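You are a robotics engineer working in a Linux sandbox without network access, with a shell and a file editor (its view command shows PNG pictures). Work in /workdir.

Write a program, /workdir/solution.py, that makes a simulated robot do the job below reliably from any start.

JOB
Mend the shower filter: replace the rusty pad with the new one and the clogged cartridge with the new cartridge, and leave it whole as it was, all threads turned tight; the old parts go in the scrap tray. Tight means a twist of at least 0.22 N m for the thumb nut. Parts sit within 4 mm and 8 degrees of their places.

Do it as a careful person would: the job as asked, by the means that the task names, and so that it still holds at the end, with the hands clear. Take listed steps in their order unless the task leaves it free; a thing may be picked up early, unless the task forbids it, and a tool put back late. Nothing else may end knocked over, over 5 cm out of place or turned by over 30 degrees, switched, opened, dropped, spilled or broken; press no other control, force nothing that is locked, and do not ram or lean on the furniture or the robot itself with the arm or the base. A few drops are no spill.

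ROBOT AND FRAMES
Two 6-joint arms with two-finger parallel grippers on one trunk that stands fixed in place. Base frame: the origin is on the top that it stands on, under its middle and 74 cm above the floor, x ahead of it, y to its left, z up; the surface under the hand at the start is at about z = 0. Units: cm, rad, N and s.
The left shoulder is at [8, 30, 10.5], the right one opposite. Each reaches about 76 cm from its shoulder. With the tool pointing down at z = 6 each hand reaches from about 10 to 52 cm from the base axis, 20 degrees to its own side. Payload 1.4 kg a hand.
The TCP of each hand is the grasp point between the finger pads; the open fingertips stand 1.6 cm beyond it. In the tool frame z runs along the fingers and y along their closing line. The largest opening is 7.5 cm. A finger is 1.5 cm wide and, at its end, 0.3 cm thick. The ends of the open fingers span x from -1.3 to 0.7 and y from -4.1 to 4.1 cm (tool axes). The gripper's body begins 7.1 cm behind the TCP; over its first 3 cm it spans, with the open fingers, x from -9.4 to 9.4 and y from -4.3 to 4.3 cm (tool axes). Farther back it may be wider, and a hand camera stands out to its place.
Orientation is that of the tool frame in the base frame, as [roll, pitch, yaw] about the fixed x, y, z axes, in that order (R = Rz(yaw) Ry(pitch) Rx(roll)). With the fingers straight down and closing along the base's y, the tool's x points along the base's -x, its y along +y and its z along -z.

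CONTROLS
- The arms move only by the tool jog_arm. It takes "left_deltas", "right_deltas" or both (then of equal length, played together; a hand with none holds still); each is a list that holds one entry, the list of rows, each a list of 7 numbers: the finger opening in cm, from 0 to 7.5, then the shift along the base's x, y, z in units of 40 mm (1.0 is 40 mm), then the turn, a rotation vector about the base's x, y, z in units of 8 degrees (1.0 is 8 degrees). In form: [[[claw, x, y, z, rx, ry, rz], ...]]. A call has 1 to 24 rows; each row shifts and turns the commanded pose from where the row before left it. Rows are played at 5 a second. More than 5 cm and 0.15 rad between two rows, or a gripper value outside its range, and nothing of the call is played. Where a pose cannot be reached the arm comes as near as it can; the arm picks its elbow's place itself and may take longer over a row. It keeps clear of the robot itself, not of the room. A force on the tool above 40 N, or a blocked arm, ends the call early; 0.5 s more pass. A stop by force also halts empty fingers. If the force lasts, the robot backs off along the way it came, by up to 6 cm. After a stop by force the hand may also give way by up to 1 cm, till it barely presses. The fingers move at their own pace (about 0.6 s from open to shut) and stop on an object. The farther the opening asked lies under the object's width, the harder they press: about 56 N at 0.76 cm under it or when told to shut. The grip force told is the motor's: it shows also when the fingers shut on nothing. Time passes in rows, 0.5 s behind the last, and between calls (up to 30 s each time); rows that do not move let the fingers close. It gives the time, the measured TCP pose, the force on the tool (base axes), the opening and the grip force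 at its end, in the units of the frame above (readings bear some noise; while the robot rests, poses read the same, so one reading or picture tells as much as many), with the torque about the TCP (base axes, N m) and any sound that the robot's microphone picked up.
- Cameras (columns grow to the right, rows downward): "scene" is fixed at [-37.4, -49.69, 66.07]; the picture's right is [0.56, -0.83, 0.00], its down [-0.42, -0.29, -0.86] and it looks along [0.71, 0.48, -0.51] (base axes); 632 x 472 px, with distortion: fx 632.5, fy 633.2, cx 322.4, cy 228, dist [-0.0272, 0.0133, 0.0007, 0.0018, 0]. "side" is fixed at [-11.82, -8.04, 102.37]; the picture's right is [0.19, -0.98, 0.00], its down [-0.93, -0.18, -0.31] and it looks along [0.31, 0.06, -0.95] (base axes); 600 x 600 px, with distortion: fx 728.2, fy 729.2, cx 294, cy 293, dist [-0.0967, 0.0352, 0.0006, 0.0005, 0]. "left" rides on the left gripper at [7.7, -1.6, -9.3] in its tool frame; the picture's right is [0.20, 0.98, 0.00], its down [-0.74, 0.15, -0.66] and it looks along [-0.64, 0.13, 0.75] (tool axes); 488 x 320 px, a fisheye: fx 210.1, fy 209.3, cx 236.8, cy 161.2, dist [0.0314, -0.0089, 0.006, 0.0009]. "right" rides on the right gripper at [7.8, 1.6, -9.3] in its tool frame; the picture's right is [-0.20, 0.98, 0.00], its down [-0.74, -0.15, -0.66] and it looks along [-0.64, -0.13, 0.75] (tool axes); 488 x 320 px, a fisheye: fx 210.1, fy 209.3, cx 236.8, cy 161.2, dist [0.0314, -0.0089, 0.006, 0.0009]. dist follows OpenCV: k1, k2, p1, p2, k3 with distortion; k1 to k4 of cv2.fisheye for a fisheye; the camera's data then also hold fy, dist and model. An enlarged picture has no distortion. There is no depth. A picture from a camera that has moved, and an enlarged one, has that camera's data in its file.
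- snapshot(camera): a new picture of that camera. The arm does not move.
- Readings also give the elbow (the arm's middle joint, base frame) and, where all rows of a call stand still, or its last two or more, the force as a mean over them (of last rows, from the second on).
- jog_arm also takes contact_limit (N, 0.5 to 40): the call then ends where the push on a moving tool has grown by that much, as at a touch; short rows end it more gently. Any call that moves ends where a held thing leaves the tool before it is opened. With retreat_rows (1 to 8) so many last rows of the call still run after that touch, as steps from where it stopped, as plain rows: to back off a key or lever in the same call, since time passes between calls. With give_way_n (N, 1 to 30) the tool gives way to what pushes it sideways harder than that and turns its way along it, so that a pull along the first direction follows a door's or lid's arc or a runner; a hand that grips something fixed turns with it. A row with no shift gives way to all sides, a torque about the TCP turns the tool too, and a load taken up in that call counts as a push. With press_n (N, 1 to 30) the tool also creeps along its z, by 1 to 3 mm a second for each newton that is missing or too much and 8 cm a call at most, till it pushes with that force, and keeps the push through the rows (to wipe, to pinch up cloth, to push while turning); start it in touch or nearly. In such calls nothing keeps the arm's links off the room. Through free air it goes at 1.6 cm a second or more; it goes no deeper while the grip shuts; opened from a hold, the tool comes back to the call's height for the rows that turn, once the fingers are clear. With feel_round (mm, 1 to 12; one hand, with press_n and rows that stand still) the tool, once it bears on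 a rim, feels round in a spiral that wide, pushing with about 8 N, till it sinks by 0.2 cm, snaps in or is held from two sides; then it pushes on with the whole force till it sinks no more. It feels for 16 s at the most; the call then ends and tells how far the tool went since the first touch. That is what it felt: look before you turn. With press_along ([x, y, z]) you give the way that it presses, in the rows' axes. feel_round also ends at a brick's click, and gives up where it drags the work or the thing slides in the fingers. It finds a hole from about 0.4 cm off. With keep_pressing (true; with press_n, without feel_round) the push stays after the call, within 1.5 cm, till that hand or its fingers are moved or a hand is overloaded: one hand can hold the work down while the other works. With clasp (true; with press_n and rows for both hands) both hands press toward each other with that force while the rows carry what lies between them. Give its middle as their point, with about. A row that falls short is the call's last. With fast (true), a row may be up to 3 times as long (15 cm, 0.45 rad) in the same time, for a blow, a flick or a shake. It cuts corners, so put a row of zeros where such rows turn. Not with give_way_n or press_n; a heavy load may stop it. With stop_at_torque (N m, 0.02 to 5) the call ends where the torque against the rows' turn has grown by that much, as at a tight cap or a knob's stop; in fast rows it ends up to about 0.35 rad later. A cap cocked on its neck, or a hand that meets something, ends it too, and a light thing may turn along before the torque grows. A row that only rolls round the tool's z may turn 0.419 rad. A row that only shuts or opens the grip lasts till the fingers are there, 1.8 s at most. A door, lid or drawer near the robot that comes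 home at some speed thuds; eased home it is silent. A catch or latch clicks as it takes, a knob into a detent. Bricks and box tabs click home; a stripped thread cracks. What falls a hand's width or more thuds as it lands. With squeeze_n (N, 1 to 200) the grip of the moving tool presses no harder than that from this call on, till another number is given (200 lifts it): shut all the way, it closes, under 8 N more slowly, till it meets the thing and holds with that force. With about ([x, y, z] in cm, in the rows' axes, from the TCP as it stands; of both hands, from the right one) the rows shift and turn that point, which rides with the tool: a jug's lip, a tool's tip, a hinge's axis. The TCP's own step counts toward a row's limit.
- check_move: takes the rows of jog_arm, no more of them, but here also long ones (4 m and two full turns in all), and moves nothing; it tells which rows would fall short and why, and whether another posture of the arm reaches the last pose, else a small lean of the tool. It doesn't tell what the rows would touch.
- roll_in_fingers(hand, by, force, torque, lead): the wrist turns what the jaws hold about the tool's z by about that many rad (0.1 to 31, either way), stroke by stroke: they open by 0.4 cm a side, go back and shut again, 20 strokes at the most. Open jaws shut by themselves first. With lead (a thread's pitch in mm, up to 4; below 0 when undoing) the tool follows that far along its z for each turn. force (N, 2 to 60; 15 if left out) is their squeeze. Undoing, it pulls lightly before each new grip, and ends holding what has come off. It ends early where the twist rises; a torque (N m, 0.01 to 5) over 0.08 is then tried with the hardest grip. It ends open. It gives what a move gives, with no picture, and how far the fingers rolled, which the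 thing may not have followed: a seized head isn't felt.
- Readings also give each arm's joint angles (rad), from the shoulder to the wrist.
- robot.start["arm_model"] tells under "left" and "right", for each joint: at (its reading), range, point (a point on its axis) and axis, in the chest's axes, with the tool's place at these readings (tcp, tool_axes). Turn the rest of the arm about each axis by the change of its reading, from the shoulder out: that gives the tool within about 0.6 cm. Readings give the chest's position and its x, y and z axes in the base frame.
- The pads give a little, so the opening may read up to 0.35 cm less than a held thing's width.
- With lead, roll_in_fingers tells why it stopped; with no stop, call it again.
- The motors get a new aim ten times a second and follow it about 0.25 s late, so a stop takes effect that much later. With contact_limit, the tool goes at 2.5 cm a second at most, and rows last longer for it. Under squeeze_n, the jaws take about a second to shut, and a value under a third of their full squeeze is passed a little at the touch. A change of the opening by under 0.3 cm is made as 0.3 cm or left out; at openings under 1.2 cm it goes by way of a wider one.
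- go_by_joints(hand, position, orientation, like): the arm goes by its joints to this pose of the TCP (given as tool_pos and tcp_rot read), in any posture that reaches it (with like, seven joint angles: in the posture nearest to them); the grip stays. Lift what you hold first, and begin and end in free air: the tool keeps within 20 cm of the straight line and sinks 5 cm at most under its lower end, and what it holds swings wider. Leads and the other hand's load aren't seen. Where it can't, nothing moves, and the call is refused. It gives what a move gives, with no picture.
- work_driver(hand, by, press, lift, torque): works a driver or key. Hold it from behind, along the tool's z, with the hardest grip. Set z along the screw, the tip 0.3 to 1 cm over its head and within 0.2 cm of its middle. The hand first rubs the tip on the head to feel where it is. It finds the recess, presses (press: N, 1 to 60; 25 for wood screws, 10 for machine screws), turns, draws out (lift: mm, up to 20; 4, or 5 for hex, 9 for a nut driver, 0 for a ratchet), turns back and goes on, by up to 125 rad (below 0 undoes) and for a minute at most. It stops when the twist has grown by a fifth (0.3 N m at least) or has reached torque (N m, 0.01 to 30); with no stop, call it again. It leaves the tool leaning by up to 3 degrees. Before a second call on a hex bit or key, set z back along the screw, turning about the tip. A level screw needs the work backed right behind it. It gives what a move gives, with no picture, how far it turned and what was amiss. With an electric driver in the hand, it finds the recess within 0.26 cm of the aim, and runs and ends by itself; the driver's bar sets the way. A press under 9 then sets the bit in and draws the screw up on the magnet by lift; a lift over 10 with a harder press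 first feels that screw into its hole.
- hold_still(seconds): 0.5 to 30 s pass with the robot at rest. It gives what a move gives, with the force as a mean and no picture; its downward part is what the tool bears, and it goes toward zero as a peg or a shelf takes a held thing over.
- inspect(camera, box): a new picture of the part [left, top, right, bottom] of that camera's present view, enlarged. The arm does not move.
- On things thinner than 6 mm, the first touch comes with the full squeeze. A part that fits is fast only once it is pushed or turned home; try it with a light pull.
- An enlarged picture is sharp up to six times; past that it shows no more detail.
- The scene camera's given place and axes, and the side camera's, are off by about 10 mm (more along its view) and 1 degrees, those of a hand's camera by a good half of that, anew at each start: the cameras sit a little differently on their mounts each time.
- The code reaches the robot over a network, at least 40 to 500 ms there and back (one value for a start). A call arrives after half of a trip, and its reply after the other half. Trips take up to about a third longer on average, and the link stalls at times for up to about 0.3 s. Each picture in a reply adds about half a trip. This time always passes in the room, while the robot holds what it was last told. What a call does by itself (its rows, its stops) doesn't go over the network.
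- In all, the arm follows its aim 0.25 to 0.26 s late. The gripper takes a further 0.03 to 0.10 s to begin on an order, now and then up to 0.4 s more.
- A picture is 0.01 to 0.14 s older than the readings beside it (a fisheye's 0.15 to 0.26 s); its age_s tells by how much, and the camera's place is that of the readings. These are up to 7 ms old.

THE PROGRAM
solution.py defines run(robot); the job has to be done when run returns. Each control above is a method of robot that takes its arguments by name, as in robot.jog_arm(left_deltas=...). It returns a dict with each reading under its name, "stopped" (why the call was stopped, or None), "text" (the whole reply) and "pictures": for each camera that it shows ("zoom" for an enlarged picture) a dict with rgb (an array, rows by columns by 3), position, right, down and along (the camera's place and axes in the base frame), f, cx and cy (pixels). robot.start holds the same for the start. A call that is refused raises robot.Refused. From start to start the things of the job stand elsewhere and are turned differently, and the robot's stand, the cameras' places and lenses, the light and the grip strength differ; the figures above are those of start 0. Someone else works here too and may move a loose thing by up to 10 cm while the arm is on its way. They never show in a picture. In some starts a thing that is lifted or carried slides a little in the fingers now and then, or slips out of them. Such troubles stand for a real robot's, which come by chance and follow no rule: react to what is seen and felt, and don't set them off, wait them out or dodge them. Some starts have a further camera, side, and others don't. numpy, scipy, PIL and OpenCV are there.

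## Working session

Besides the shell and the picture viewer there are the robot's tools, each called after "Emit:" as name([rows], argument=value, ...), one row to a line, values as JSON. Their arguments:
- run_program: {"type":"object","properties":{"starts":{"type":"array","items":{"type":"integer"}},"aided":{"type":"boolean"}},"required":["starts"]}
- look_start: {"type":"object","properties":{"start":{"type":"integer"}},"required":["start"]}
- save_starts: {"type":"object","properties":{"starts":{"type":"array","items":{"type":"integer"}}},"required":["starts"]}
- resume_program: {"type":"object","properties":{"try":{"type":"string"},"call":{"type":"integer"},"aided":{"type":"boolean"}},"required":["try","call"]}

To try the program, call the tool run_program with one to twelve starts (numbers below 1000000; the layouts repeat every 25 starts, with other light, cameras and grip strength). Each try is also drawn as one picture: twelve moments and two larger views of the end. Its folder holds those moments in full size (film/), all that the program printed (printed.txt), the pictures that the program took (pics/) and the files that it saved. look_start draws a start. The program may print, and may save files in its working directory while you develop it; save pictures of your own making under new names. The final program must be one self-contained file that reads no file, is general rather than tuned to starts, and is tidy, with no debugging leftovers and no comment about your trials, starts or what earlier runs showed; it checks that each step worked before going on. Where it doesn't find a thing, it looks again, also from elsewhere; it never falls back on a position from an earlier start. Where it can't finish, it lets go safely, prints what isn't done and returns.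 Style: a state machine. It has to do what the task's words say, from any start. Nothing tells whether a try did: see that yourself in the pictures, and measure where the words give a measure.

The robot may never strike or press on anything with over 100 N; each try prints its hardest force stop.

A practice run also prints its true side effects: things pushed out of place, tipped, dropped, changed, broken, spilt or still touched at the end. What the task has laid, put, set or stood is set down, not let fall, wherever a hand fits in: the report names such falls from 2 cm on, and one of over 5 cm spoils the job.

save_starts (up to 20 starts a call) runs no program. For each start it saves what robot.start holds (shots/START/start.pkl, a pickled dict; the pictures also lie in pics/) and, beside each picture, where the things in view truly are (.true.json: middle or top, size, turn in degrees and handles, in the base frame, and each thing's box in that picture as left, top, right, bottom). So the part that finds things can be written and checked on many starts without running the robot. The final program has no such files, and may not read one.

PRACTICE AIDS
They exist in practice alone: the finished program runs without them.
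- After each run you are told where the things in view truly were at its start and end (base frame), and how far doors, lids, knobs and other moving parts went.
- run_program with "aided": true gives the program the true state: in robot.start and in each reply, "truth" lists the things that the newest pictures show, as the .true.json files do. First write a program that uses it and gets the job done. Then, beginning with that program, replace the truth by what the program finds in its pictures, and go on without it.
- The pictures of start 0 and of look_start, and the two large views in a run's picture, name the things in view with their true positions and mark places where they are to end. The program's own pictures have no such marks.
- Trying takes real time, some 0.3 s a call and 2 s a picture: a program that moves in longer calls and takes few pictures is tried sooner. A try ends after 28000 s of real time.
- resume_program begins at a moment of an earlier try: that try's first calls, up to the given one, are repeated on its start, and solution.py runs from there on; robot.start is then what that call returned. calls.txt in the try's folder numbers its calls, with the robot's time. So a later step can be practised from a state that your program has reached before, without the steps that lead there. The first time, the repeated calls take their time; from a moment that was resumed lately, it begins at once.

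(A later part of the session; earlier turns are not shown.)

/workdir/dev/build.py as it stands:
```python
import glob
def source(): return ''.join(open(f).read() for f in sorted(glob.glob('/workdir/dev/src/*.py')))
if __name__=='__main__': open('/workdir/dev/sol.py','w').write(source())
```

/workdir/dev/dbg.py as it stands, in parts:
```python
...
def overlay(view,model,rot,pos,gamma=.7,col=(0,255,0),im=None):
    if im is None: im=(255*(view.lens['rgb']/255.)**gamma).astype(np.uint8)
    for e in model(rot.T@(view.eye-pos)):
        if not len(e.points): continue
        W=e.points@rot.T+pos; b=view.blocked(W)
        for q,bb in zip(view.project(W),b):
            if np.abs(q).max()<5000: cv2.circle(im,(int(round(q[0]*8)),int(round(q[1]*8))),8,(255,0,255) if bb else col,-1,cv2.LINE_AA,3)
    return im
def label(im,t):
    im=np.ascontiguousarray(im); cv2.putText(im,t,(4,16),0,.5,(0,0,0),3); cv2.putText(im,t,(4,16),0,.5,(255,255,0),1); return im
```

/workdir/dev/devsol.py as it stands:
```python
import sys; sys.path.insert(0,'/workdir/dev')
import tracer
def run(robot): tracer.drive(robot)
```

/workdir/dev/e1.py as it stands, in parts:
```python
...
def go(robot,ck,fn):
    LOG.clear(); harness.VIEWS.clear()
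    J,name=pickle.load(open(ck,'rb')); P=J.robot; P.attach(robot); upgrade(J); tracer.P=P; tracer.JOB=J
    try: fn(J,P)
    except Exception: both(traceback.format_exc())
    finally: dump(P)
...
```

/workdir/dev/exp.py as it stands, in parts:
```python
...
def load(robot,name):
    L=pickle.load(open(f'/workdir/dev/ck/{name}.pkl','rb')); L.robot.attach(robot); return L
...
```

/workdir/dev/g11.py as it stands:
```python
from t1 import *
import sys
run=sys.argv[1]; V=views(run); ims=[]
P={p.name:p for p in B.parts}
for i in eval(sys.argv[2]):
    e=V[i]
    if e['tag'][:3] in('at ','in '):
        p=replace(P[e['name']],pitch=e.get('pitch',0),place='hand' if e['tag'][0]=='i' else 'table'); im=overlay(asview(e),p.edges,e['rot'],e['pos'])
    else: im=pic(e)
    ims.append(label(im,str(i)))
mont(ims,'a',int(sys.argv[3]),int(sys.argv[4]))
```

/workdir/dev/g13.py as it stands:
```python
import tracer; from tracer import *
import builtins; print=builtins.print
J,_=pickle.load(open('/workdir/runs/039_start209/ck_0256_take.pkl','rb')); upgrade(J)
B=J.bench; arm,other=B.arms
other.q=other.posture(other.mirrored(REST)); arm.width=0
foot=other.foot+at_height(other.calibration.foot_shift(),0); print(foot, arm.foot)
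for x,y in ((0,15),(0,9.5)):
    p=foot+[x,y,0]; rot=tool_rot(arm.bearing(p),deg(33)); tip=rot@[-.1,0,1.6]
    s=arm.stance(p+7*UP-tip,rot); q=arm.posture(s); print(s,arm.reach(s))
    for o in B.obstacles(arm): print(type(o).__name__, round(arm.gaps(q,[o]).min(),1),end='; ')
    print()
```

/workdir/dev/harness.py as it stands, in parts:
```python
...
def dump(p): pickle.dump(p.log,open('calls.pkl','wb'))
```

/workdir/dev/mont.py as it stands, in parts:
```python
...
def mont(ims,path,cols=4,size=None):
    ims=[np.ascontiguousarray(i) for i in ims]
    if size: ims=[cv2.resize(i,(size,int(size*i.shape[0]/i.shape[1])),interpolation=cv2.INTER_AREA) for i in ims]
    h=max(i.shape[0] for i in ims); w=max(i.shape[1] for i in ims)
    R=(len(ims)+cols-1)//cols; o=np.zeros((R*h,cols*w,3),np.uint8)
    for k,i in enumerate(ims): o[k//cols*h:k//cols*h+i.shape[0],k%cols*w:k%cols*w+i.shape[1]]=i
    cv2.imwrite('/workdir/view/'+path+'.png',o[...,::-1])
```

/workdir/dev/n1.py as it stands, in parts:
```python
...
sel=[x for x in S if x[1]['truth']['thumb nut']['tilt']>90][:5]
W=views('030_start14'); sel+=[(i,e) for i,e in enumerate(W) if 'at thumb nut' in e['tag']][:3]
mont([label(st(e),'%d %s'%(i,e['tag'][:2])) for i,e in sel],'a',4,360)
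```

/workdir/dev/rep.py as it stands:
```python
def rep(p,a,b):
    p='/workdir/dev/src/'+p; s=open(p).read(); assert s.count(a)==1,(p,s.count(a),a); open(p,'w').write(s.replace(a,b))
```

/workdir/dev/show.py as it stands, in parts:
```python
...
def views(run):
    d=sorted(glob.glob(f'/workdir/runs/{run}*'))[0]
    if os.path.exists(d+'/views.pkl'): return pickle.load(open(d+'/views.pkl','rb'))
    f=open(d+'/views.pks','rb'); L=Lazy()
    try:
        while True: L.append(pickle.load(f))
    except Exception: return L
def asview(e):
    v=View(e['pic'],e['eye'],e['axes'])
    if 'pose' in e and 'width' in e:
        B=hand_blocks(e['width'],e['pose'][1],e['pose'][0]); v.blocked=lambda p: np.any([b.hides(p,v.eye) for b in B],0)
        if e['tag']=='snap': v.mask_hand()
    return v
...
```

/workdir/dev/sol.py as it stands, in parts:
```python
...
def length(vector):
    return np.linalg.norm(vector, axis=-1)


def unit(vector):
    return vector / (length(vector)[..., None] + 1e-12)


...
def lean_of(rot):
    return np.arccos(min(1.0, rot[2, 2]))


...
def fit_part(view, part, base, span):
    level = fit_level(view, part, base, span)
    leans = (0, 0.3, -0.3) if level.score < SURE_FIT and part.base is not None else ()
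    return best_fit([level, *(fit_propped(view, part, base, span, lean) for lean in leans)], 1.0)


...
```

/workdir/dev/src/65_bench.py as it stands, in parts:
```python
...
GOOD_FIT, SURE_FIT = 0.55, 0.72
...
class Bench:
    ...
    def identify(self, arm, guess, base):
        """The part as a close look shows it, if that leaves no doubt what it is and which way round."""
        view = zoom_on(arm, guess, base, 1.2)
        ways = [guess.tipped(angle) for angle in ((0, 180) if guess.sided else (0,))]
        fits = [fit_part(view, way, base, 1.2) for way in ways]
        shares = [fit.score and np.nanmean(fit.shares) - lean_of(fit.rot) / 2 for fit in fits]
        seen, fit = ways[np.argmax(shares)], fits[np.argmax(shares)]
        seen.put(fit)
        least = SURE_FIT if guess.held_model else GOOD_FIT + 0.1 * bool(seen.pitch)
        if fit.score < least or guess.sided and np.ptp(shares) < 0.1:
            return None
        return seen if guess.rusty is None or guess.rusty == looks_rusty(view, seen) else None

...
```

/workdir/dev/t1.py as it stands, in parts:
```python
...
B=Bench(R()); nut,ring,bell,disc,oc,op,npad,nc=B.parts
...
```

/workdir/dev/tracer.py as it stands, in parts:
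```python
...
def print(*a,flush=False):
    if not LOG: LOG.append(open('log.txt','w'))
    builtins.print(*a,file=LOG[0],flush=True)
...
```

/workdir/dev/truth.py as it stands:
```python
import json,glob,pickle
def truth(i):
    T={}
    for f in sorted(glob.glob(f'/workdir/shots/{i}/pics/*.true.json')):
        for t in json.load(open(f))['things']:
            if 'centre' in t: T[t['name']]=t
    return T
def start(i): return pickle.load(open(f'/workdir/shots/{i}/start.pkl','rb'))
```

```bash
cd /workdir/dev && sed -i 's/deg(33))/deg(-33))/' e1.py g13.py && python3 g13.py && cat > ../solution.py <<'E'
import sys; sys.path.insert(0,'/workdir/dev')
import e1
def run(robot): e1.go(robot,'/workdir/runs/039_start209/ck_0256_take.pkl',e1.plate)
E
```

```text
[  6.18 -30.04   0.  ] [ 6.   30.03  0.  ]
[-1.57 44.12  8.29 -0.   -0.58 -0.  ] (array([1.58, 0.29, 1.7 , 0.5 , 1.57, 0.03]), array(1.))
Block 6.7; Post -3.7; Post 19.5; Post 6.9; Block 17.8; Block 3.1; Block 20.2; Block 11.1; Block 10.6; Post 15.0; Post 16.3; Post 15.8; Post 14.6; Post 14.6; Block 20.2; Post 20.2; Post 20.2; Post 20.2; Post 20.2; Post 13.2; Balls 3.8; 
[-1.57 49.62  8.29  0.   -0.58 -0.  ] (array([1.58, 0.5 , 1.4 , 0.59, 1.57, 0.03]), array(0.91))
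Block 6.7; Post -3.7; Post 19.0; Post 2.7; Block 20.6; Block 0.2; Block 22.0; Block 11.3; Block 13.2; Post 17.3; Post 18.3; Post 18.1; Post 17.1; Post 17.1; Block 22.0; Post 22.0; Post 22.0; Post 22.0; Post 22.0; Post 13.4; Balls -1.2; 
```

Emit:
resume_program(try="039_start209", call=256, aided=true)

```text
start 209: the program ran to its end; ended at 471 s after 2 calls; force stops 0; side effects: none; picture: runs/052_start209/film.png
truly, at the start (base frame, cm): new pad middle [35.1, -27.5, 1.0], turned 91.0 degrees; new cartridge middle [24.1, -13.2, 3.0], turned -97.0 degrees; spreader disc middle [23.5, 5.0, 12.6], turned -90.0 degrees; filter bell middle [23.5, 5.0, 9.1], turned -90.0 degrees; sealing ring middle [23.5, 5.0, 14.6], turned -90.0 degrees; thumb nut middle [23.5, 5.0, 16.0], turned -90.0 degrees; rusty pad middle [23.5, 5.0, 5.0], turned -90.0 degrees; clogged cartridge middle [23.5, 5.0, 9.0], turned -90.0 degrees; scrap tray top [30.3, 38.8, 0.4], turned -81.0 degrees; scrap tray middle [30.3, 38.8, 1.5], turned -81.0 degrees; leaflet middle [49.1, 1.3, 13.3], turned -84.0 degrees
truly, at the end (base frame, cm): new pad middle [35.1, -27.5, 1.0], turned 91.0 degrees; new cartridge middle [24.1, -13.2, 3.0], turned -97.0 degrees; spreader disc middle [23.5, 5.0, 12.6], turned -90.0 degrees; filter bell middle [26.0, -42.0, 5.1], turned 142.0 degrees; sealing ring middle [33.6, -7.3, 0.5], turned -70.0 degrees; thumb nut middle [23.5, 21.3, 0.9], turned 1.0 degrees; rusty pad middle [23.5, 5.0, 5.0], turned -90.0 degrees; clogged cartridge middle [23.5, 5.0, 9.0], turned -90.0 degrees; scrap tray top [30.3, 38.8, 0.4], turned -81.0 degrees; scrap tray middle [30.3, 38.8, 1.5], turned -81.0 degrees
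foot [  6.18 -30.04   0.  ]
Traceback (most recent call last):
  File "/workdir/dev/e1.py", line 8, in go
    try: fn(J,P)
         ~~^^^^^
  File "/workdir/dev/e1.py", line 86, in plate
    (arm.travel if k==0 else arm.line)(p+7*UP-tip,rot); arm.settle(p+6*UP-tip,rot,.15,2)
    ~~~~~~~~~~~~~~~~~~~~~~~~~~~~~~~~~~^^^^^^^^^^^^^^^^
  File "/workdir/dev/sol.py", line 1026, in travel
    self.travel_to(self.stance(pos, rot), 0.0)
    ~~~~~~~~~~~~~~^^^^^^^^^^^^^^^^^^^^^^^^^^^^
  File "/workdir/dev/sol.py", line 1031, in travel_to
    corners = self.route(goal)
  File "/workdir/dev/sol.py", line 929, in route
    raise Trouble(f"the {self.side} arm finds no free way")
sol.Trouble: the left arm finds no free way
```

```bash
cd /workdir/dev && cp devsol.py ../solution.py
```

```text
(no output)
```

Emit:
run_program(starts=[308,309,310,311,312,313,314,315], aided=true)

```text
start 308: the program ran to its end; ended at 1203 s after 673 calls; force stops 0; side effects: none; picture: runs/053_start308/film.png
truly, at the start (base frame, cm): new pad middle [39.0, -9.0, 1.0], turned -39.0 degrees; new cartridge middle [18.2, 1.5, 3.0], turned -145.0 degrees; spreader disc middle [28.5, 10.0, 12.6], turned -90.0 degrees; filter bell middle [28.5, 10.0, 9.1], turned -90.0 degrees; sealing ring middle [28.5, 10.0, 14.6], turned -90.0 degrees; thumb nut middle [28.5, 10.0, 16.0], turned -90.0 degrees; rusty pad middle [28.5, 10.0, 5.0], turned -90.0 degrees; clogged cartridge middle [28.5, 10.0, 9.0], turned -90.0 degrees; scrap tray top [27.9, 38.1, 0.4], turned -113.0 degrees; scrap tray middle [27.9, 38.1, 1.5], turned -113.0 degrees; leaflet middle [58.6, 18.0, 13.3], turned -90.0 degrees
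truly, at the end (base frame, cm): new pad middle [28.6, 9.9, 5.0], turned -27.0 degrees; new cartridge middle [28.4, 10.0, 9.0], turned -88.0 degrees; spreader disc middle [28.5, 10.1, 12.6], turned -88.0 degrees; filter bell middle [28.6, 10.0, 9.1], turned -91.0 degrees; sealing ring middle [28.5, 9.9, 14.7], turned -89.0 degrees; thumb nut middle [28.5, 10.0, 16.0], turned -33.0 degrees; rusty pad middle [26.7, 35.2, 1.4], turned 81.0 degrees; clogged cartridge middle [29.3, 41.2, 3.4], turned 22.0 degrees; scrap tray top [27.9, 38.1, 0.4], turned -113.0 degrees; scrap tray middle [27.9, 38.1, 1.5], turned -113.0 degrees
!! 364 seat: something holds the right hand back
!! 668 The thumb nut has taken a twist of 0.52 N m.
!! 673 The filter is mended.
end: calls 673 t 1203.4 real 1340 cpu 30 setbacks 1

start 309: the program ran to its end; ended at 1332 s after 728 calls; force stops 0; side effects: none; picture: runs/053_start309/film.png
truly, at the start (base frame, cm): new pad middle [35.1, -27.5, 1.0], turned 91.0 degrees; new cartridge middle [24.1, -13.2, 3.0], turned -97.0 degrees; spreader disc middle [23.5, 5.0, 12.6], turned -90.0 degrees; filter bell middle [23.5, 5.0, 9.1], turned -90.0 degrees; sealing ring middle [23.5, 5.0, 14.6], turned -90.0 degrees; thumb nut middle [23.5, 5.0, 16.0], turned -90.0 degrees; rusty pad middle [23.5, 5.0, 5.0], turned -90.0 degrees; clogged cartridge middle [23.5, 5.0, 9.0], turned -90.0 degrees; scrap tray top [30.3, 38.8, 0.4], turned -81.0 degrees; scrap tray middle [30.3, 38.8, 1.5], turned -81.0 degrees; leaflet middle [49.1, 1.3, 13.3], turned -84.0 degrees
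truly, at the end (base frame, cm): new pad middle [23.5, 5.1, 5.0], turned 89.0 degrees; new cartridge middle [23.4, 4.9, 9.0], turned -106.0 degrees; spreader disc middle [23.5, 5.0, 12.6], turned 60.0 degrees; filter bell middle [23.6, 5.0, 9.1], turned -89.0 degrees; sealing ring middle [23.5, 5.0, 14.7], turned -44.0 degrees; thumb nut middle [23.5, 5.0, 16.0], turned -95.0 degrees; rusty pad middle [27.3, 36.7, 1.4], turned -171.0 degrees; clogged cartridge middle [33.5, 39.3, 3.4], turned -28.0 degrees; scrap tray top [30.3, 38.8, 0.4], turned -81.0 degrees; scrap tray middle [30.3, 38.8, 1.5], turned -81.0 degrees
!! 723 The thumb nut has taken a twist of 0.45 N m.
!! 728 The filter is mended.
end: calls 728 t 1331.7 real 1411 cpu 42 setbacks 0

start 310: the program ran to its end; ended at 1850 s after 1109 calls; force stops 0; side effects: none; picture: runs/053_start310/film.png
truly, at the start (base frame, cm): new pad middle [27.4, -35.9, 1.0], turned 90.0 degrees; new cartridge middle [21.4, -18.3, 3.0], turned 70.0 degrees; spreader disc middle [18.5, 0.0, 12.6], turned -90.0 degrees; filter bell middle [18.5, 0.0, 9.1], turned -90.0 degrees; sealing ring middle [18.5, 0.0, 14.6], turned -90.0 degrees; thumb nut middle [18.5, 0.0, 16.0], turned -90.0 degrees; rusty pad middle [18.5, 0.0, 5.0], turned -90.0 degrees; clogged cartridge middle [18.5, 0.0, 9.0], turned -90.0 degrees; scrap tray top [22.9, 34.9, 0.4], turned -95.0 degrees; scrap tray middle [22.9, 34.9, 1.5], turned -95.0 degrees; leaflet middle [43.6, -11.5, 13.3], turned -89.0 degrees
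truly, at the end (base frame, cm): new pad middle [18.5, -0.1, 5.0], turned 124.0 degrees; new cartridge middle [18.5, 0.1, 9.0], turned 165.0 degrees; spreader disc middle [18.5, 0.1, 12.6], turned 15.0 degrees; filter bell middle [18.6, 0.1, 9.1], turned -93.0 degrees; sealing ring middle [18.5, 0.1, 14.7], turned -90.0 degrees; thumb nut middle [18.5, 0.0, 16.0], turned -89.0 degrees; rusty pad middle [22.4, 31.8, 1.4], turned -174.0 degrees; clogged cartridge middle [23.1, 38.5, 3.4], turned 53.0 degrees; scrap tray top [22.9, 34.9, 0.4], turned -95.0 degrees; scrap tray middle [22.9, 34.9, 1.5], turned -95.0 degrees; leaflet middle [43.6, -11.5, 13.3], turned -89.0 degrees
!! 381 lift: the left hand has lost its load
!! 682 thread: the left hand has lost its load
!! 693 take: something holds the right hand back
!! 1104 The thumb nut has taken a twist of 0.49 N m.
!! 1109 The filter is mended.
end: calls 1109 t 1849.7 real 1895 cpu 50 setbacks 3

start 311: the program ran to its end; ended at 1276 s after 727 calls; force stops 0; side effects: none; picture: runs/053_start311/film.png
truly, at the start (base frame, cm): new pad middle [40.5, -23.2, 1.0], turned -153.0 degrees; new cartridge middle [17.5, -18.9, 3.0], turned 75.0 degrees; spreader disc middle [28.5, -10.0, 12.6], turned -90.0 degrees; filter bell middle [28.5, -10.0, 9.1], turned -90.0 degrees; sealing ring middle [28.5, -10.0, 14.6], turned -90.0 degrees; thumb nut middle [28.5, -10.0, 16.0], turned -90.0 degrees; rusty pad middle [28.5, -10.0, 5.0], turned -90.0 degrees; clogged cartridge middle [28.5, -10.0, 9.0], turned -90.0 degrees; scrap tray top [19.3, 12.6, 0.4], turned -94.0 degrees; scrap tray middle [19.3, 12.6, 1.5], turned -94.0 degrees; leaflet middle [58.7, 1.3, 13.3], turned -79.0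 degrees
truly, at the end (base frame, cm): new pad middle [28.5, -10.1, 5.0], turned 178.0 degrees; new cartridge middle [28.5, -10.1, 9.0], turned 140.0 degrees; spreader disc middle [28.4, -10.1, 12.6], turned -76.0 degrees; filter bell middle [28.5, -10.1, 9.1], turned -91.0 degrees; sealing ring middle [28.5, -10.1, 14.7], turned -90.0 degrees; thumb nut middle [28.5, -10.0, 16.0], turned -28.0 degrees; rusty pad middle [20.5, 15.7, 1.4], turned -30.0 degrees; clogged cartridge middle [19.1, 9.3, 3.4], turned -45.0 degrees; scrap tray top [19.3, 12.6, 0.4], turned -94.0 degrees; scrap tray middle [19.3, 12.6, 1.5], turned -94.0 degrees
!! 328 set_down: the right hand has lost its load
!! 433 take: the new cartridge is not where it was
!! 722 The thumb nut has taken a twist of 0.47 N m.
!! 727 The filter is mended.
end: calls 727 t 1275.6 real 1381 cpu 46 setbacks 2

start 312: the program ran to its end; ended at 1172 s after 698 calls; force stops 0; side effects: none; picture: runs/053_start312/film.png
truly, at the start (base frame, cm): new pad middle [11.8, 15.7, 1.0], turned 85.0 degrees; new cartridge middle [22.3, -9.9, 3.0], turned -97.0 degrees; spreader disc middle [23.5, 10.0, 12.6], turned -90.0 degrees; filter bell middle [23.5, 10.0, 9.1], turned -90.0 degrees; sealing ring middle [23.5, 10.0, 14.6], turned -90.0 degrees; thumb nut middle [23.5, 10.0, 16.0], turned -90.0 degrees; rusty pad middle [23.5, 10.0, 5.0], turned -90.0 degrees; clogged cartridge middle [23.5, 10.0, 9.0], turned -90.0 degrees; scrap tray top [24.9, 38.1, 0.4], turned -82.0 degrees; scrap tray middle [24.9, 38.1, 1.5], turned -82.0 degrees; leaflet middle [54.6, 11.9, 13.3], turned -70.0 degrees
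truly, at the end (base frame, cm): new pad middle [23.6, 10.0, 5.0], turned 8.0 degrees; new cartridge middle [23.6, 10.0, 9.0], turned -77.0 degrees; spreader disc middle [23.5, 10.0, 12.6], turned -90.0 degrees; filter bell middle [23.6, 10.0, 9.1], turned -90.0 degrees; sealing ring middle [23.5, 9.9, 14.7], turned -116.0 degrees; thumb nut middle [23.5, 10.0, 16.0], turned -36.0 degrees; rusty pad middle [22.7, 40.9, 1.4], turned -78.0 degrees; clogged cartridge middle [28.3, 38.6, 3.4], turned -36.0 degrees; scrap tray top [24.9, 38.1, 0.4], turned -82.0 degrees; scrap tray middle [24.9, 38.1, 1.5], turned -82.0 degrees
!! 693 The thumb nut has taken a twist of 0.59 N m.
!! 698 The filter is mended.
end: calls 698 t 1172.2 real 1278 cpu 31 setbacks 0

start 313: the program ran to its end; ended at 1219 s after 709 calls; force stops 0; side effects: none; picture: runs/053_start313/film.png
truly, at the start (base frame, cm): new pad middle [12.4, -15.5, 1.0], turned 80.0 degrees; new cartridge middle [26.6, 2.2, 3.0], turned 63.0 degrees; spreader disc middle [18.5, 10.0, 12.6], turned -90.0 degrees; filter bell middle [18.5, 10.0, 9.1], turned -90.0 degrees; sealing ring middle [18.5, 10.0, 14.6], turned -90.0 degrees; thumb nut middle [18.5, 10.0, 16.0], turned -90.0 degrees; rusty pad middle [18.5, 10.0, 5.0], turned -90.0 degrees; clogged cartridge middle [18.5, 10.0, 9.0], turned -90.0 degrees; scrap tray top [30.7, 35.2, 0.4], turned -63.0 degrees; scrap tray middle [30.7, 35.2, 1.5], turned -63.0 degrees; leaflet middle [41.5, 0.3, 13.3], turned -88.0 degrees
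truly, at the end (base frame, cm): new pad middle [18.5, 10.0, 5.0], turned 127.0 degrees; new cartridge middle [18.6, 10.0, 9.0], turned 29.0 degrees; spreader disc middle [18.6, 10.0, 12.6], turned -90.0 degrees; filter bell middle [18.6, 10.0, 9.1], turned -89.0 degrees; sealing ring middle [18.5, 10.0, 14.7], turned -92.0 degrees; thumb nut middle [18.5, 10.0, 16.0], turned -42.0 degrees; rusty pad middle [27.7, 33.8, 1.4], turned -97.0 degrees; clogged cartridge middle [33.5, 36.7, 3.4], turned -3.0 degrees; scrap tray top [30.7, 35.2, 0.4], turned -63.0 degrees; scrap tray middle [30.7, 35.2, 1.5], turned -63.0 degrees
!! 704 The thumb nut has taken a twist of 0.47 N m.
!! 709 The filter is mended.
end: calls 709 t 1219.1 real 1297 cpu 24 setbacks 0

start 314: the program ran to its end; ended at 1175 s after 690 calls; force stops 0; side effects: none; picture: runs/053_start314/film.png
truly, at the start (base frame, cm): new pad middle [19.0, -21.9, 1.0], turned 88.0 degrees; new cartridge middle [31.5, -36.2, 3.0], turned 93.0 degrees; spreader disc middle [23.5, -5.0, 12.6], turned -90.0 degrees; filter bell middle [23.5, -5.0, 9.1], turned -90.0 degrees; sealing ring middle [23.5, -5.0, 14.6], turned -90.0 degrees; thumb nut middle [23.5, -5.0, 16.0], turned -90.0 degrees; rusty pad middle [23.5, -5.0, 5.0], turned -90.0 degrees; clogged cartridge middle [23.5, -5.0, 9.0], turned -90.0 degrees; scrap tray top [27.9, 30.4, 0.4], turned -63.0 degrees; scrap tray middle [27.9, 30.4, 1.5], turned -63.0 degrees; leaflet middle [52.7, -5.3, 13.3], turned -103.0 degrees
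truly, at the end (base frame, cm): new pad middle [23.6, -5.0, 5.0], turned 171.0 degrees; new cartridge middle [23.6, -4.9, 9.0], turned 160.0 degrees; spreader disc middle [23.6, -5.0, 12.6], turned -90.0 degrees; filter bell middle [23.6, -5.0, 9.1], turned -91.0 degrees; sealing ring middle [23.5, -5.0, 14.7], turned -74.0 degrees; thumb nut middle [23.5, -5.0, 16.0], turned -147.0 degrees; rusty pad middle [26.6, 33.4, 1.4], turned -161.0 degrees; clogged cartridge middle [29.3, 27.6, 3.4], turned -92.0 degrees; scrap tray top [27.9, 30.4, 0.4], turned -63.0 degrees; scrap tray middle [27.9, 30.4, 1.5], turned -63.0 degrees
!! 372 take: the new pad is not where it was
!! 685 The thumb nut has taken a twist of 0.50 N m.
!! 690 The filter is mended.
end: calls 690 t 1174.5 real 1242 cpu 30 setbacks 1

start 315: the program ran to its end; ended at 1468 s after 693 calls; force stops 0; side effects: none; picture: runs/053_start315/film.png
truly, at the start (base frame, cm): new pad middle [25.7, -29.9, 1.0], turned 34.0 degrees; new cartridge middle [35.7, -42.4, 3.0], turned 98.0 degrees; spreader disc middle [28.5, -15.0, 12.6], turned -90.0 degrees; filter bell middle [28.5, -15.0, 9.1], turned -90.0 degrees; sealing ring middle [28.5, -15.0, 14.6], turned -90.0 degrees; thumb nut middle [28.5, -15.0, 16.0], turned -90.0 degrees; rusty pad middle [28.5, -15.0, 5.0], turned -90.0 degrees; clogged cartridge middle [28.5, -15.0, 9.0], turned -90.0 degrees; scrap tray top [22.8, 17.5, 0.4], turned -105.0 degrees; leaflet middle [56.1, -13.8, 13.3], turned -83.0 degrees; scrap tray middle [22.8, 17.5, 1.5], turned -105.0 degrees
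truly, at the end (base frame, cm): new pad middle [28.5, -15.0, 5.0], turned -107.0 degrees; new cartridge middle [28.4, -15.1, 9.0], turned 168.0 degrees; spreader disc middle [28.4, -15.1, 12.6], turned -60.0 degrees; filter bell middle [28.4, -15.1, 9.1], turned -91.0 degrees; sealing ring middle [28.5, -15.0, 14.7], turned -90.0 degrees; thumb nut middle [28.5, -15.0, 16.0], turned -44.0 degrees; rusty pad middle [23.8, 20.6, 1.4], turned -139.0 degrees; clogged cartridge middle [21.6, 14.1, 3.4], turned -54.0 degrees; scrap tray top [22.8, 17.4, 0.4], turned -105.0 degrees; scrap tray middle [22.8, 17.4, 1.5], turned -105.0 degrees
!! 688 The thumb nut has taken a twist of 0.57 N m.
!! 693 The filter is mended.
end: calls 693 t 1467.5 real 1579 cpu 28 setbacks 0
```

```bash
cd /workdir/dev && grep -B12 -A12 '^!! 364' ../runs/053_start308/log.txt | grep -v TEXT| sed -E 's/ +/ /g; s/ real[0-9]+ cpu[0-9]+//' | cut -c1-150; echo; grep -B5 -A1 '^!! 693' ../runs/053_start310/log.txt | sed -E 's/ +/ /g; s/ real[0-9]+ cpu[0-9]+//' | cut -c1-150; echo; grep -B4 -A30 '^!! 328' ../runs/053_start311/log.txt | grep -v -E "NONE|snap|TEXT" | sed -E 's/ +/ /g; s/ real[0-9]+ cpu[0-9]+//' | cut -c1-150 | head -14
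```

```text
 look r new pad v60 1.00/64 at [39.2 -8.49 0.03] moved [0.39 0.12 0.02] | true [39. -9. 1.] tilt 0 err [0.2 0.51 0.03]
 lags r (33,39,2,-89,31) -0.10/0 -0.04/1
 look r new pad v61 1.00/64 at [39.12 -8.62 -0.15] moved [-0.07 -0.13 -0.18] | true [39. -9. 1.] tilt 0 err [ 0.12 0.38 -0.15]
[352 t643] lift
[353 t645] thread
 hand r new pad v62 1.00/57 shift [-0.15 -0. -1.13] turn [-0.53 1.32] w 3.2 | true [24.8 7.5 17.3] tilt 1 err [-0.05 0.39 0.2 ]
[355 t649] thread
 hand r new pad v63 0.98/57 shift [ 0.02 -0.01 0. ] turn [-0.39 -0.45] w 3.2 | true [24.3 7.6 18.3] tilt 2 err [-0.01 0.25 0.18]
 sink -1.10 did [-0.08 -0.01 -1. ] base-rod [-0.07 0.04 15.4 ] F [0.91 0.87 0.41]
 hand r new pad v64 0.98/57 shift [-0.03 -0.01 0.02] turn [-0.34 0.92] w 3.2 | true [28.5 10. 16.3] tilt 1 err [-0.16 0.36 0.12]
[363 t658] seat
 lags r (61,46,18,-118,31) 1.57/4
!! 364 seat: something holds the right hand back
[364 t660] recover
[364 t660] lay_aside
 hand r new pad v65 0.96/57 shift [-0.05 -0.01 0. ] turn [-0.15 0.96] w 3.2 | true [28.7 10.1 19.6] tilt 2 err [-0.02 0.27 0.05]
[367 t662] set_down
 hand r new pad v66 0.96/57 shift [ 0.02 -0.01 -0.01] turn [-0.17 -0.68] w 3.2 | true [ 39.5 -10.6 4.7] tilt 2 err [ 0.14 0.36 -0.22]
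 lags r (30,39,6,-89,29) -0.06/0
 lowered, off [-0.1 -0.02 -0.06] F [ 0.8 -0.3 0. ] w 3.2
 touch True base [ 39.38 -10.6 0.01] F [ 1.2 -0.1 -0.6] w 3.2
 look r new pad v67 1.00/64 at [ 39.42 -10.58 0.15] moved [0.05 0.02 0.15] | true [ 39.3 -11. 1. ] tilt 0 err [0.12 0.42 0.15]
[385 t683] take new pad left table>rod [28.41 10.31 4. ] tilt 20 
 look l new pad v68 1.00/64 at [ 39.43 -10.55 0.26] moved [0. 0.03 0.1 ] | true [ 39.3 -11. 1. ] tilt 0 err [0.13 0.45 0.26]
 lags l (-50,52,2,120,20) -0.11/0 -0.39/-0

 look l thumb nut v122 0.59/71 at [ 7.57 14.49 -0.13] moved [-0.17 -0.03 -0.13] | true [22.6 17.8 4.3] tilt 2 err [-15.03 -3.31 -3.53]
 look l thumb nut p180 v123 0.76/71 at [ 7.55 14.51 0.31] moved [-0.19 -0.01 0.31] | true [22.6 17.8 4.3] tilt 2 err [-15.05 -3.29 -3.09]
[686 t1124] take thumb nut right table>table [ 22. -28. 0.] tilt -44 pitch 180>-90 tilt2 34
 look r thumb nut p180 v124 0.82/72 at [ 7.49 14.66 0.4 ] moved [-0.07 0.17 0.09] | true [22.6 17.8 4.3] tilt 2 err [-15.11 -3.14 -3. ]
 lags r (87,45,5,76,-44) 1.21/1
!! 693 take: something holds the right hand back
[693 t1142] recover

[313 t592] take rusty pad right rod>table [ 25.5 -24.5 0. ] tilt 20 
 lags r (43,29,6,127,20) 0.09/0 -0.19/0 0.06/-1 0.00/1 -0.04/-0 -0.09/0
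[323 t610] lift
[327 t617] set_down
!! 328 set_down: the right hand has lost its load
[328 t622] recover
[329 t623] review
 look r rusty pad v65 1.00/70 at [ 30.79 -20.15 0.05] moved [-0.11 0.33 0.05] | true [ 32.1 -19.8 1. ] tilt 0 err [-1.31 -0.35 0.05]
 rusty rusty pad True
 look r thumb nut v67 0.81/70 at [15.25 -3.77 0.49] moved [-0.1 -0.28 0.49] | true [16. -4.1 0.9] tilt 0 err [-0.75 0.33 0.49]
 look r thumb nut p180 v68 0.84/70 at [15.21 -3.7 1.04] moved [-0.14 -0.21 1.04] LEAN 13 | true [16. -4.1 0.9] tilt 0 err [-0.79 0.4 1.04]
 look r thumb nut v84 0.69/71 at [15.2 -3.82 0.52] moved [0.29 0.12 0.52] | true [16. -4.1 0.9] tilt 0 err [-0.8 0.28 0.52]
 look r sealing ring v87 0.85/46 at [39.39 -7.07 0.16] moved [-0.08 0.07 0.16] | true [40.4 -6.7 0.5] tilt 0 err [-1.01 -0.37 0.11]
 look r filter bell v89 0.79/78 at [ 32.6 -38.41 0.29] moved [ 0.43 -0.18 0.29] | true [ 34.4 -38.2 5.1] tilt 0 err [-1.8 -0.21 0.29]
```

```bash
cd /workdir/dev && ./lg 053_start310 '^!! 693' 32 "NONE|snap|lags|lowered"; python3 g11.py 053_start310 "[123,124,125]" 3 360
```

```text
!! 693 take: something holds the right hand back
[693 t1142] recover
[696 t1145] review
 look l thumb nut v126 0.74/72 at [7.56 14.42 0.03] moved [0.21 -0.09 0.03] | true [22.6 17.8 4.3] tilt 2 err [-15.04 -3.38 -3.37]
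 look l thumb nut p180 v127 0.81/70 at [7.54 14.44 0.48] moved [0.19 -0.06 0.48] | true [22.6 17.8 4.3] tilt 2 err [-15.06 -3.36 -2.92]
[701 t1157] take thumb nut right table>table [22. -21. 0.] tilt 29 pitch 180>90 tilt2 -47
 look r thumb nut p180 v128 0.79/61 at [7.37 14.62 0.57] moved [-0.18 0.19 0.09] | true [22.6 17.8 4.3] tilt 2 err [-15.23 -3.18 -2.83]
 look r thumb nut p180 v129 0.68/65 at [7.53 14.78 0.54] moved [0.15 0.16 -0.03] | true [22.6 17.8 4.3] tilt 2 err [-15.07 -3.02 -2.86]
[713 t1178] lift
[715 t1181] set_down
 touch True base [21.9 -20.91 0.23] F [0.5 -0.2 -0.6] w 3.41
 look r thumb nut p90 v130 0.80/70 at [22.01 -21.36 -0.09] moved [0.1 -0.45 -0.32] yaw 88 | true [22.1 -21.2 1.8] tilt 90 err [-0.09 -0.16 -0.09]
[733 t1206] take thumb nut right table>table [22. -17.5 0. ] tilt 29 pitch 90>0 tilt2 -45
 look r thumb nut p90 v131 0.85/55 at [21.86 -20.84 0.08] moved [-0.15 0.52 0.17] yaw 89 | true [22.1 -21.2 1.8] tilt 90 err [-0.24 0.36 0.08]
 look r thumb nut p90 v132 0.70/56 at [21.92 -20.75 0.16] moved [0.06 0.09 0.08] yaw 87 | true [22.1 -21.2 1.8] tilt 90 err [-0.18 0.45 0.16]
[742 t1219] lift
[744 t1223] set_down
 touch True base [22.14 -17.24 0.24] F [1.2 -0.9 -0.5] w 3.5
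[756 t1238] find
 look r thumb nut v134 0.65/68 at [21.64 -17.01 0.06] moved [0.1 -0.07 0.06] | true [22.1 -17.4 0.9] tilt 0 err [-0.46 0.39 0.06]
 look r thumb nut p180 v135 0.72/67 at [21.63 -17. 0.5 ] moved [0.09 -0.06 0.5 ] | true [22.1 -17.4 0.9] tilt 0 err [-0.47 0.4 0.5 ]
[759 t1242] take thumb nut right table>table [22. -24.5 0. ] tilt -44 pitch 180>-90 tilt2 34
 look r thumb nut p180 v136 0.57/70 at [21.97 -17.47 0.52] moved [0.34 -0.46 0.02] | true [22.1 -17.4 0.9] tilt 0 err [-0.13 -0.07 0.52]
 look r thumb nut p180 v137 0.84/56 at [22.02 -17.5 0.43] moved [0.05 -0.03 -0.09] | true [22.1 -17.4 0.9] tilt 0 err [-0.08 -0.1 0.43]
[768 t1255] lift
[770 t1259] set_down
 touch True base [22.04 -24.27 0.23] F [0. -0.2 -1.4] w 3.46
 look r thumb nut p-90 v138 0.80/54 at [22.94 -24.34 0. ] moved [0.9 -0.07 -0.23] yaw -73 | true [23.1 -23.6 1.8] tilt 90 err [-0.16 -0.74 0. ]
[788 t1282] take thumb nut right table>table [25.5 -24.5 0. ] tilt 29 pitch 90>0 tilt2 -45
 look r thumb nut p90 v139 0.80/56 at [22.89 -23.75 0.18] moved [-0.05 0.57 0.17] yaw 108 | true [23.1 -23.6 1.8] tilt 90 err [-0.21 -0.15 0.18]
 look r thumb nut p90 v140 0.80/56 at [22.99 -23.64 0.01] moved [0.1 0.11 -0.16] yaw 108 | true [23.1 -23.6 1.8] tilt 90 err [-0.11 -0.04 0.01]
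[799 t1299] lift
```

View /workdir/view/a.png

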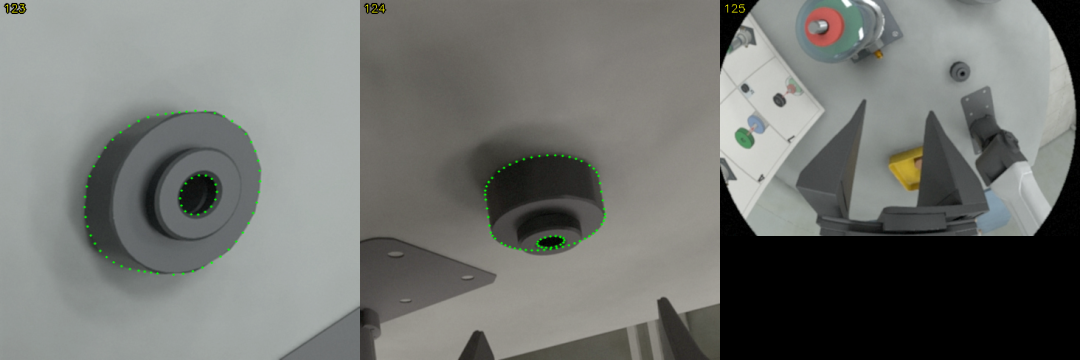

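```bash
cd /workdir/dev && grep -A16 "^def nut_model" src/40_models.py; ./lg 053_start310 '^.799' 12 "NONE|snap|lags|lowered"; python3 g11.py 053_start310 "[134,135,137,126]" 4 300
```

```text
def nut_model(eye, count=48):
    return [joined(outline(puck(1.77, 0.5, 1.8, 0.1), eye, count, count // 12), "dark"),
            hole(0.42, 1.75, eye, count, weight=1.0), hole(0.42, 0.05, eye, count, weight=1.0, side=-1)]


def ring_model(eye, count=48):
    return [joined(outline(puck(1.3, 0, 0.9), eye, count, count // 12), "red"), hole(0.5, 0.87, eye, count, "any")]


def disc_model(eye, count=48):
    return [joined(outline(puck(2.21, 0, 1.2), eye, count, count // 12), "green"), hole(0.5, 1.17, eye, count)]


def bell_ends(eye, count):
    ends = joined(outline([(2.9, 0), (2.53, 10.17)], eye, count, 0), "tint")
    return ends.only(np.abs(unit(ends.points[:, :2]) @ unit(eye[:2])) > 0.25)

[799 t1299] lift
[801 t1303] set_down
 touch True base [25.62 -24.33 -0.35] F [0.1 -0.1 0. ] w 3.38
[815 t1320] find
 look r thumb nut v142 0.58/67 at [25.42 -23.65 -0.36] moved [-0.06 -0.07 -0.36] | true [25.6 -24. 1.3] tilt 165 err [-0.18 0.35 -0.76]
 look r thumb nut p180 v143 0.65/68 at [25.39 -23.66 0.04] moved [-0.08 -0.09 0.04] | true [25.6 -24. 1.3] tilt 165 err [-0.21 0.34 -0.36]
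 look r thumb nut v151 0.67/70 at [24.94 -24.45 -0.62] moved [-0.08 0.48 -0.62] | true [25.6 -24. 1.3] tilt 165 err [-0.66 -0.45 -1.02]
 look r thumb nut p180 v152 0.90/70 at [24.97 -24.29 -0.23] moved [-0.06 0.63 -0.23] | true [25.6 -24. 1.3] tilt 165 err [-0.63 -0.29 -0.63]
[824 t1332] take thumb nut right table>table [22. -24.5 0. ] tilt -44 pitch 180>-90 tilt2 34
 look r thumb nut p180 v153 0.69/70 at [25.53 -24.26 -0.11] moved [0.57 0.05 0.12] | true [25.6 -24. 1.3] tilt 165 err [-0.07 -0.26 -0.51]
 look r thumb nut p180 v154 0.79/56 at [25.6 -24.19 -0.21] moved [0.08 0.07 -0.1 ] | true [25.6 -24. 1.3] tilt 165 err [0. -0.19 -0.61]
[834 t1345] lift
```

View /workdir/view/a.png

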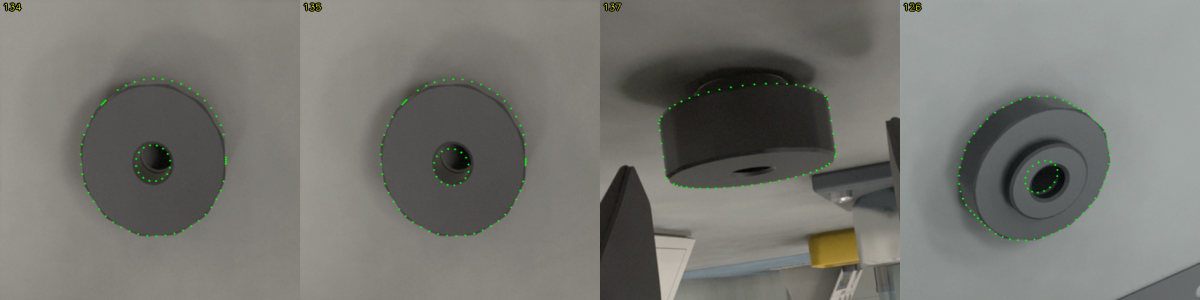

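```bash
cd /workdir/dev && grep -A9 "^def hole" src/40_models.py; grep -A12 "^def rim" src/40_models.py; cat > n4.py <<'E'
from t1 import *
import glob,pickle,os
P={p.name:p for p in B.parts}
if not os.path.exists('nutviews.pkl'):
    S=[]
    for d in sorted(glob.glob('/workdir/runs/0[3-5]*')):
        try: V=views(d.split('/')[-1])
        except Exception: continue
        for i,e in enumerate(V):
            if e['tag']=='at thumb nut' and e.get('pitch')==180:
                t=e['truth'].get('thumb nut')
                if t and length(np.array(t['centre'][:2])-e['base'][:2])<3 and t['centre'][2]<2 and abs(t['tilt']-90)>50: S.append((d[-12:],i,e,t['tilt']>90))
    pickle.dump(S,open('nutviews.pkl','wb'))
S=pickle.load(open('nutviews.pkl','rb')); out=[]
for d,i,e,down in S:
    v=asview(e); ways=[replace(P['thumb nut'],pitch=p,place='table',base=e['base']) for p in (0,180)]
    fits=[fit_part(v,w,e['base'],1.2) for w in ways]
    sh=[f.score and np.nanmean(f.shares)-lean_of(f.rot)/2 for f in fits]
    ang=np.degrees(np.arccos(unit(v.eye-e['base'])[2]))
    out.append((ang,'%.0f%s%+.2f'%(ang,'D' if down else 'u',sh[down]-sh[not down])))
print(' '.join(s for a,s in sorted(out)))
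E
python3 n4.py
```

```text
def hole(radius, z, eye, count, channel="bright", weight=0.5, side=1):
    """A bore's mouth, which shows only from its own side."""
    edges = joined([circle(radius, z, count // 3, -1)], channel, weight)
    return edges.only(np.full(len(edges.points), side * (eye[2] - z) > 0.2 * length(eye[:2])))


def nut_model(eye, count=48):
    return [joined(outline(puck(1.77, 0.5, 1.8, 0.1), eye, count, count // 12), "dark"),
            hole(0.42, 1.75, eye, count, weight=1.0), hole(0.42, 0.05, eye, count, weight=1.0, side=-1)]

def rim(radius, z, eye, count, near, sense=1):
    """The half of a circle that is near the eye, or far from it."""
    points, along, outward = circle(radius, z, count, sense)
    facing = points[:, :2] @ unit(eye[:2]) / radius
    keep = facing > 0.2 if near else facing < -0.2
    return points[keep], along[keep], outward[keep]


def hole(radius, z, eye, count, channel="bright", weight=0.5, side=1):
    """A bore's mouth, which shows only from its own side."""
    edges = joined([circle(radius, z, count // 3, -1)], channel, weight)
    return edges.only(np.full(len(edges.points), side * (eye[2] - z) > 0.2 * length(eye[:2])))
Traceback (most recent call last):
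  File "/workdir/dev/n4.py", line 17, in <module>
    fits=[fit_part(v,w,e['base'],1.2) for w in ways]
          ~~~~~~~~^^^^^^^^^^^^^^^^^^^
  File "/workdir/dev/sol.py", line 1236, in fit_part
    level = fit_level(view, part, base, span)
  File "/workdir/dev/sol.py", line 1216, in fit_level
    start = slide(view, part.edges, rot, base, span, frame=np.eye(3))
  File "/workdir/dev/sol.py", line 465, in slide
    pos = places[contrast(view, model, rots, places, rot.T @ (view.eye - pos), grain).argmax()]
                 ~~~~~~~~^^^^^^^^^^^^^^^^^^^^^^^^^^^^^^^^^^^^^^^^^^^^^^^^^^^^^^^^^^^^
  File "/workdir/dev/sol.py", line 442, in contrast
    step = view.sample(edges.channel, pixels[0], blur) - view.sample(edges.channel, pixels[1], blur)
           ~~~~~~~~~~~^^^^^^^^^^^^^^^^^^^^^^^^^^^^^^^^
  File "/workdir/dev/sol.py", line 271, in sample
    values = cv2.remap(self.channel(name, blur), grid, None, cv2.INTER_LINEAR, borderMode=cv2.BORDER_REPLICATE)
                       ~~~~~~~~~~~~^^^^^^^^^^^^
  File "/workdir/dev/sol.py", line 260, in channel
    image = self.rgb if name == "any" else self.rgb @ np.array(CHANNELS[name], np.float32)
                                           ~~~~~~~~~^~~~~~~~~~~~~~~~~~~~~~~~~~~~~~~~~~~~~~
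ValueError: matmul: Input operand 1 has a mismatch in its core dimension 0, with gufunc signature (n?,k),(k,m?)->(n?,m?) (size 3 is different from 94446)
```

```bash
cd /workdir/dev && grep -h -A5 -E "^def (asview|pic|keep)" *.py | cut -c1-220 | head -24
```

```text
def pick(L,a,n,base,lift,skip=()):
    r,h,seat,gh,tilt,x,sq=PARTS[n]; yaw=best_yaw(L,a,n,[base,base+lift*UP],skip); p,R=grasp(a,base,gh,yaw,deg(tilt),x); up=max(h-gh+2,min(lift,17.5-base[2]-gh))
    a.grip(7.5); a.travel(p+up*UP,R); shot(L,a,n,'before',base); a.line(p+.6*UP,R); a.settle(p+.6*UP,R,.12,3); a.line(p,R); shot(L,a,n,'open',base)
    a.grip(0,sq); p1,R1=a.pose(); L.held=R1.T@(base-p1); L.heldR=R1.T; L.things.pop(n,None); print(n,'grip miss',p1-p,'w',a.width)
    for z in np.linspace(0,lift,int(lift/4)+2)[1:]: a.line(p+z*UP,R)
    say(a,'  lifted'); shot(L,a,n,'held'); print('   ',tr(L,n),'nominal',a.pose()[0]+a.pose()[1]@L.held+h/2*UP); setload(L,a,n)
--
def keep(view,tag,**k):
    pic=dict(view.lens); pic['rgb']=cv2.imencode('.jpg',pic['rgb'],[cv2.IMWRITE_JPEG_QUALITY,98,cv2.IMWRITE_JPEG_SAMPLING_FACTOR,0x111111])[1]
    with open('views.pks','ab') as f: pickle.dump(dict(pic=pic,eye=view.eye,axes=view.axes,tag=tag,**k),f)
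    VIEWS.append(0)
def dump(p): pickle.dump(p.log,open('calls.pkl','wb'))
--
def asview(e):
    v=View(e['pic'],e['eye'],e['axes'])
    if 'pose' in e and 'width' in e:
        B=hand_blocks(e['width'],e['pose'][1],e['pose'][0]); v.blocked=lambda p: np.any([b.hides(p,v.eye) for b in B],0)
        if e['tag']=='snap': v.mask_hand()
    return v
def pic(e,g=.7): return (255*(e['pic']['rgb']/255.)**g).astype(np.uint8)
if __name__=='__main__':
    V=views(sys.argv[1]); sel=eval('V[%s]'%sys.argv[2]) if len(sys.argv)>2 else V
    mont([label(overlay(asview(e),whole_filter_model,e['fit'].rot,e['fit'].pos) if e['tag']=='filter' else pic(e),e['tag']) for e in sel],'a',int(sys.argv[3]) if len(sys.argv)>3 else 4,int(sys.argv[4]) if len(sys.argv)>4
--
```

```bash
cd /workdir/dev && sed -i "s/^    v=asview(e); ways/    if e['pic']['rgb'].ndim<3: e['pic']['rgb']=cv2.imdecode(e['pic']['rgb'],1)\n    v=asview(e); ways/" n4.py && python3 n4.py
```

```text
2D-0.06 4u-0.07 4u-0.06 4u-0.08 6u+0.01 6u+0.09 7u+0.05 7u-0.08 8u+0.18 9u+0.24 9u-0.14 9u+0.08 10u+0.20 10u+0.32 10u+0.25 10u+0.09 10D+0.17 10u+0.40 10u+0.07 11u+0.05 11u+0.02 11u+0.03 11u+0.20 11u+0.23 12u+0.13 13u+0.15 13u+0.31 15u+0.13 16u-0.05 17u+0.20 17u+0.11 18u+0.26 18u+0.24 19u-0.05 19u+0.29 21u+0.27 21u+0.05 22D+0.28 22u+0.04 22u-0.05 22u+0.26 23u-0.05 23u+0.34 23u+0.19 23u+0.05 23u+0.27 24D+0.26 26u+0.25 27u+0.33 27u+0.31 27u+0.24 28u+0.32 29u+0.08 29u+0.43 29u+0.35 29u+0.48 30u+0.29 30u+0.33 30u+0.28 30u+0.33 30u+0.47 32u+0.39 33u+0.43 34u+0.26 34u+0.49 35u+0.44 36u-0.31 38u+0.44 38u+0.48 39u+0.49 39u+0.48 41u+0.53 41u+0.48 42u+0.50 42u+0.48 43u+0.51 44u+0.52 45u+0.53 45u+0.57 45u+0.56 45u+0.50 46u+0.49 47u+0.48 47u+0.18 49u+0.49 49u+0.52 49u+0.51 49u+0.48 49u+0.51 50u+0.47 50u+0.19 51D+0.33 52u+0.30 53u+0.18 53D+0.46 56u+0.14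 56u+0.25 57u+0.20 58u+0.12 59u+0.21 59u+0.21 60u+0.38 60u+0.48 60D+0.56 61D+0.18 62D+0.44 62D+0.50 63u+0.14 63u+0.28 74D+0.21 75D+0.16 75u-0.42 75D+0.32 75D+0.27 76u+0.37
```

```bash
cd /workdir/dev && cat >> n4.py <<'E'
E
python3 - <<'E'
from t1 import *
import pickle
P={p.name:p for p in B.parts}
S=pickle.load(open('nutviews.pkl','rb')); ims=[]
for d,i,e,down in S:
    if e['pic']['rgb'].ndim<3: e['pic']['rgb']=cv2.imdecode(e['pic']['rgb'],1)
    v=asview(e); ang=round(np.degrees(np.arccos(unit(v.eye-e['base'])[2])))
    if (ang,down) not in ((36,False),(75,False)): continue
    for p in (0,180):
        w=replace(P['thumb nut'],pitch=p,place='table',base=e['base']); f=fit_part(v,w,e['base'],1.2)
        print(d,i,p,round(f.score,2),np.round(f.shares,2),f.pos.round(1),round(np.degrees(lean_of(f.rot))),e['truth']['thumb nut']['centre'],e['truth']['thumb nut']['tilt']); ims.append(label(overlay(v,w.edges,f.rot,f.pos),str(p)))
mont(ims,'a',4,280)
E
```

```text
050_start302 142 0 0.13 [0.04 0.44  nan] [ 5.7 -3.1  0. ] 0 [5.9, -4.0, 0.9] 0
050_start302 142 180 0.44 [0.35  nan 0.75] [ 7.  -4.  -0.1] 1 [5.9, -4.0, 0.9] 0
053_start310 137 0 0.45 [0.45  nan  nan] [ 21.6 -18.5   0.1] 1 [22.1, -17.4, 0.9] 0
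053_start310 137 180 0.86 [0.86  nan  nan] [ 22.  -17.5   0.4] 0 [22.1, -17.4, 0.9] 0
```

View /workdir/view/a.png

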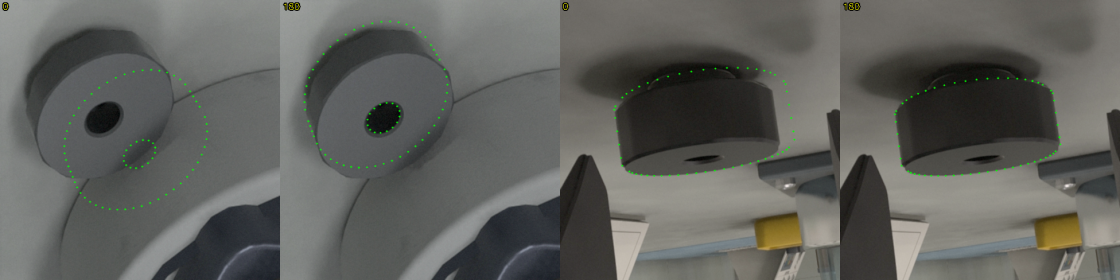

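```bash
cd /workdir/dev && python3 - <<'E'
from rep import rep
rep('65_bench.py','''        least = SURE_FIT if guess.held_model else GOOD_FIT + 0.1 * bool(seen.pitch)
        if fit.score < least or guess.sided and np.ptp(shares) < 0.1:
''','''        least, lead = (SURE_FIT, 0.1) if guess.held_model else (GOOD_FIT + 0.1 * bool(seen.pitch), 0.18)
        if fit.score < least or guess.sided and np.ptp(shares) < lead:
''')
E
python3 build.py; cp devsol.py ../solution.py
```

```text
(no output)
```

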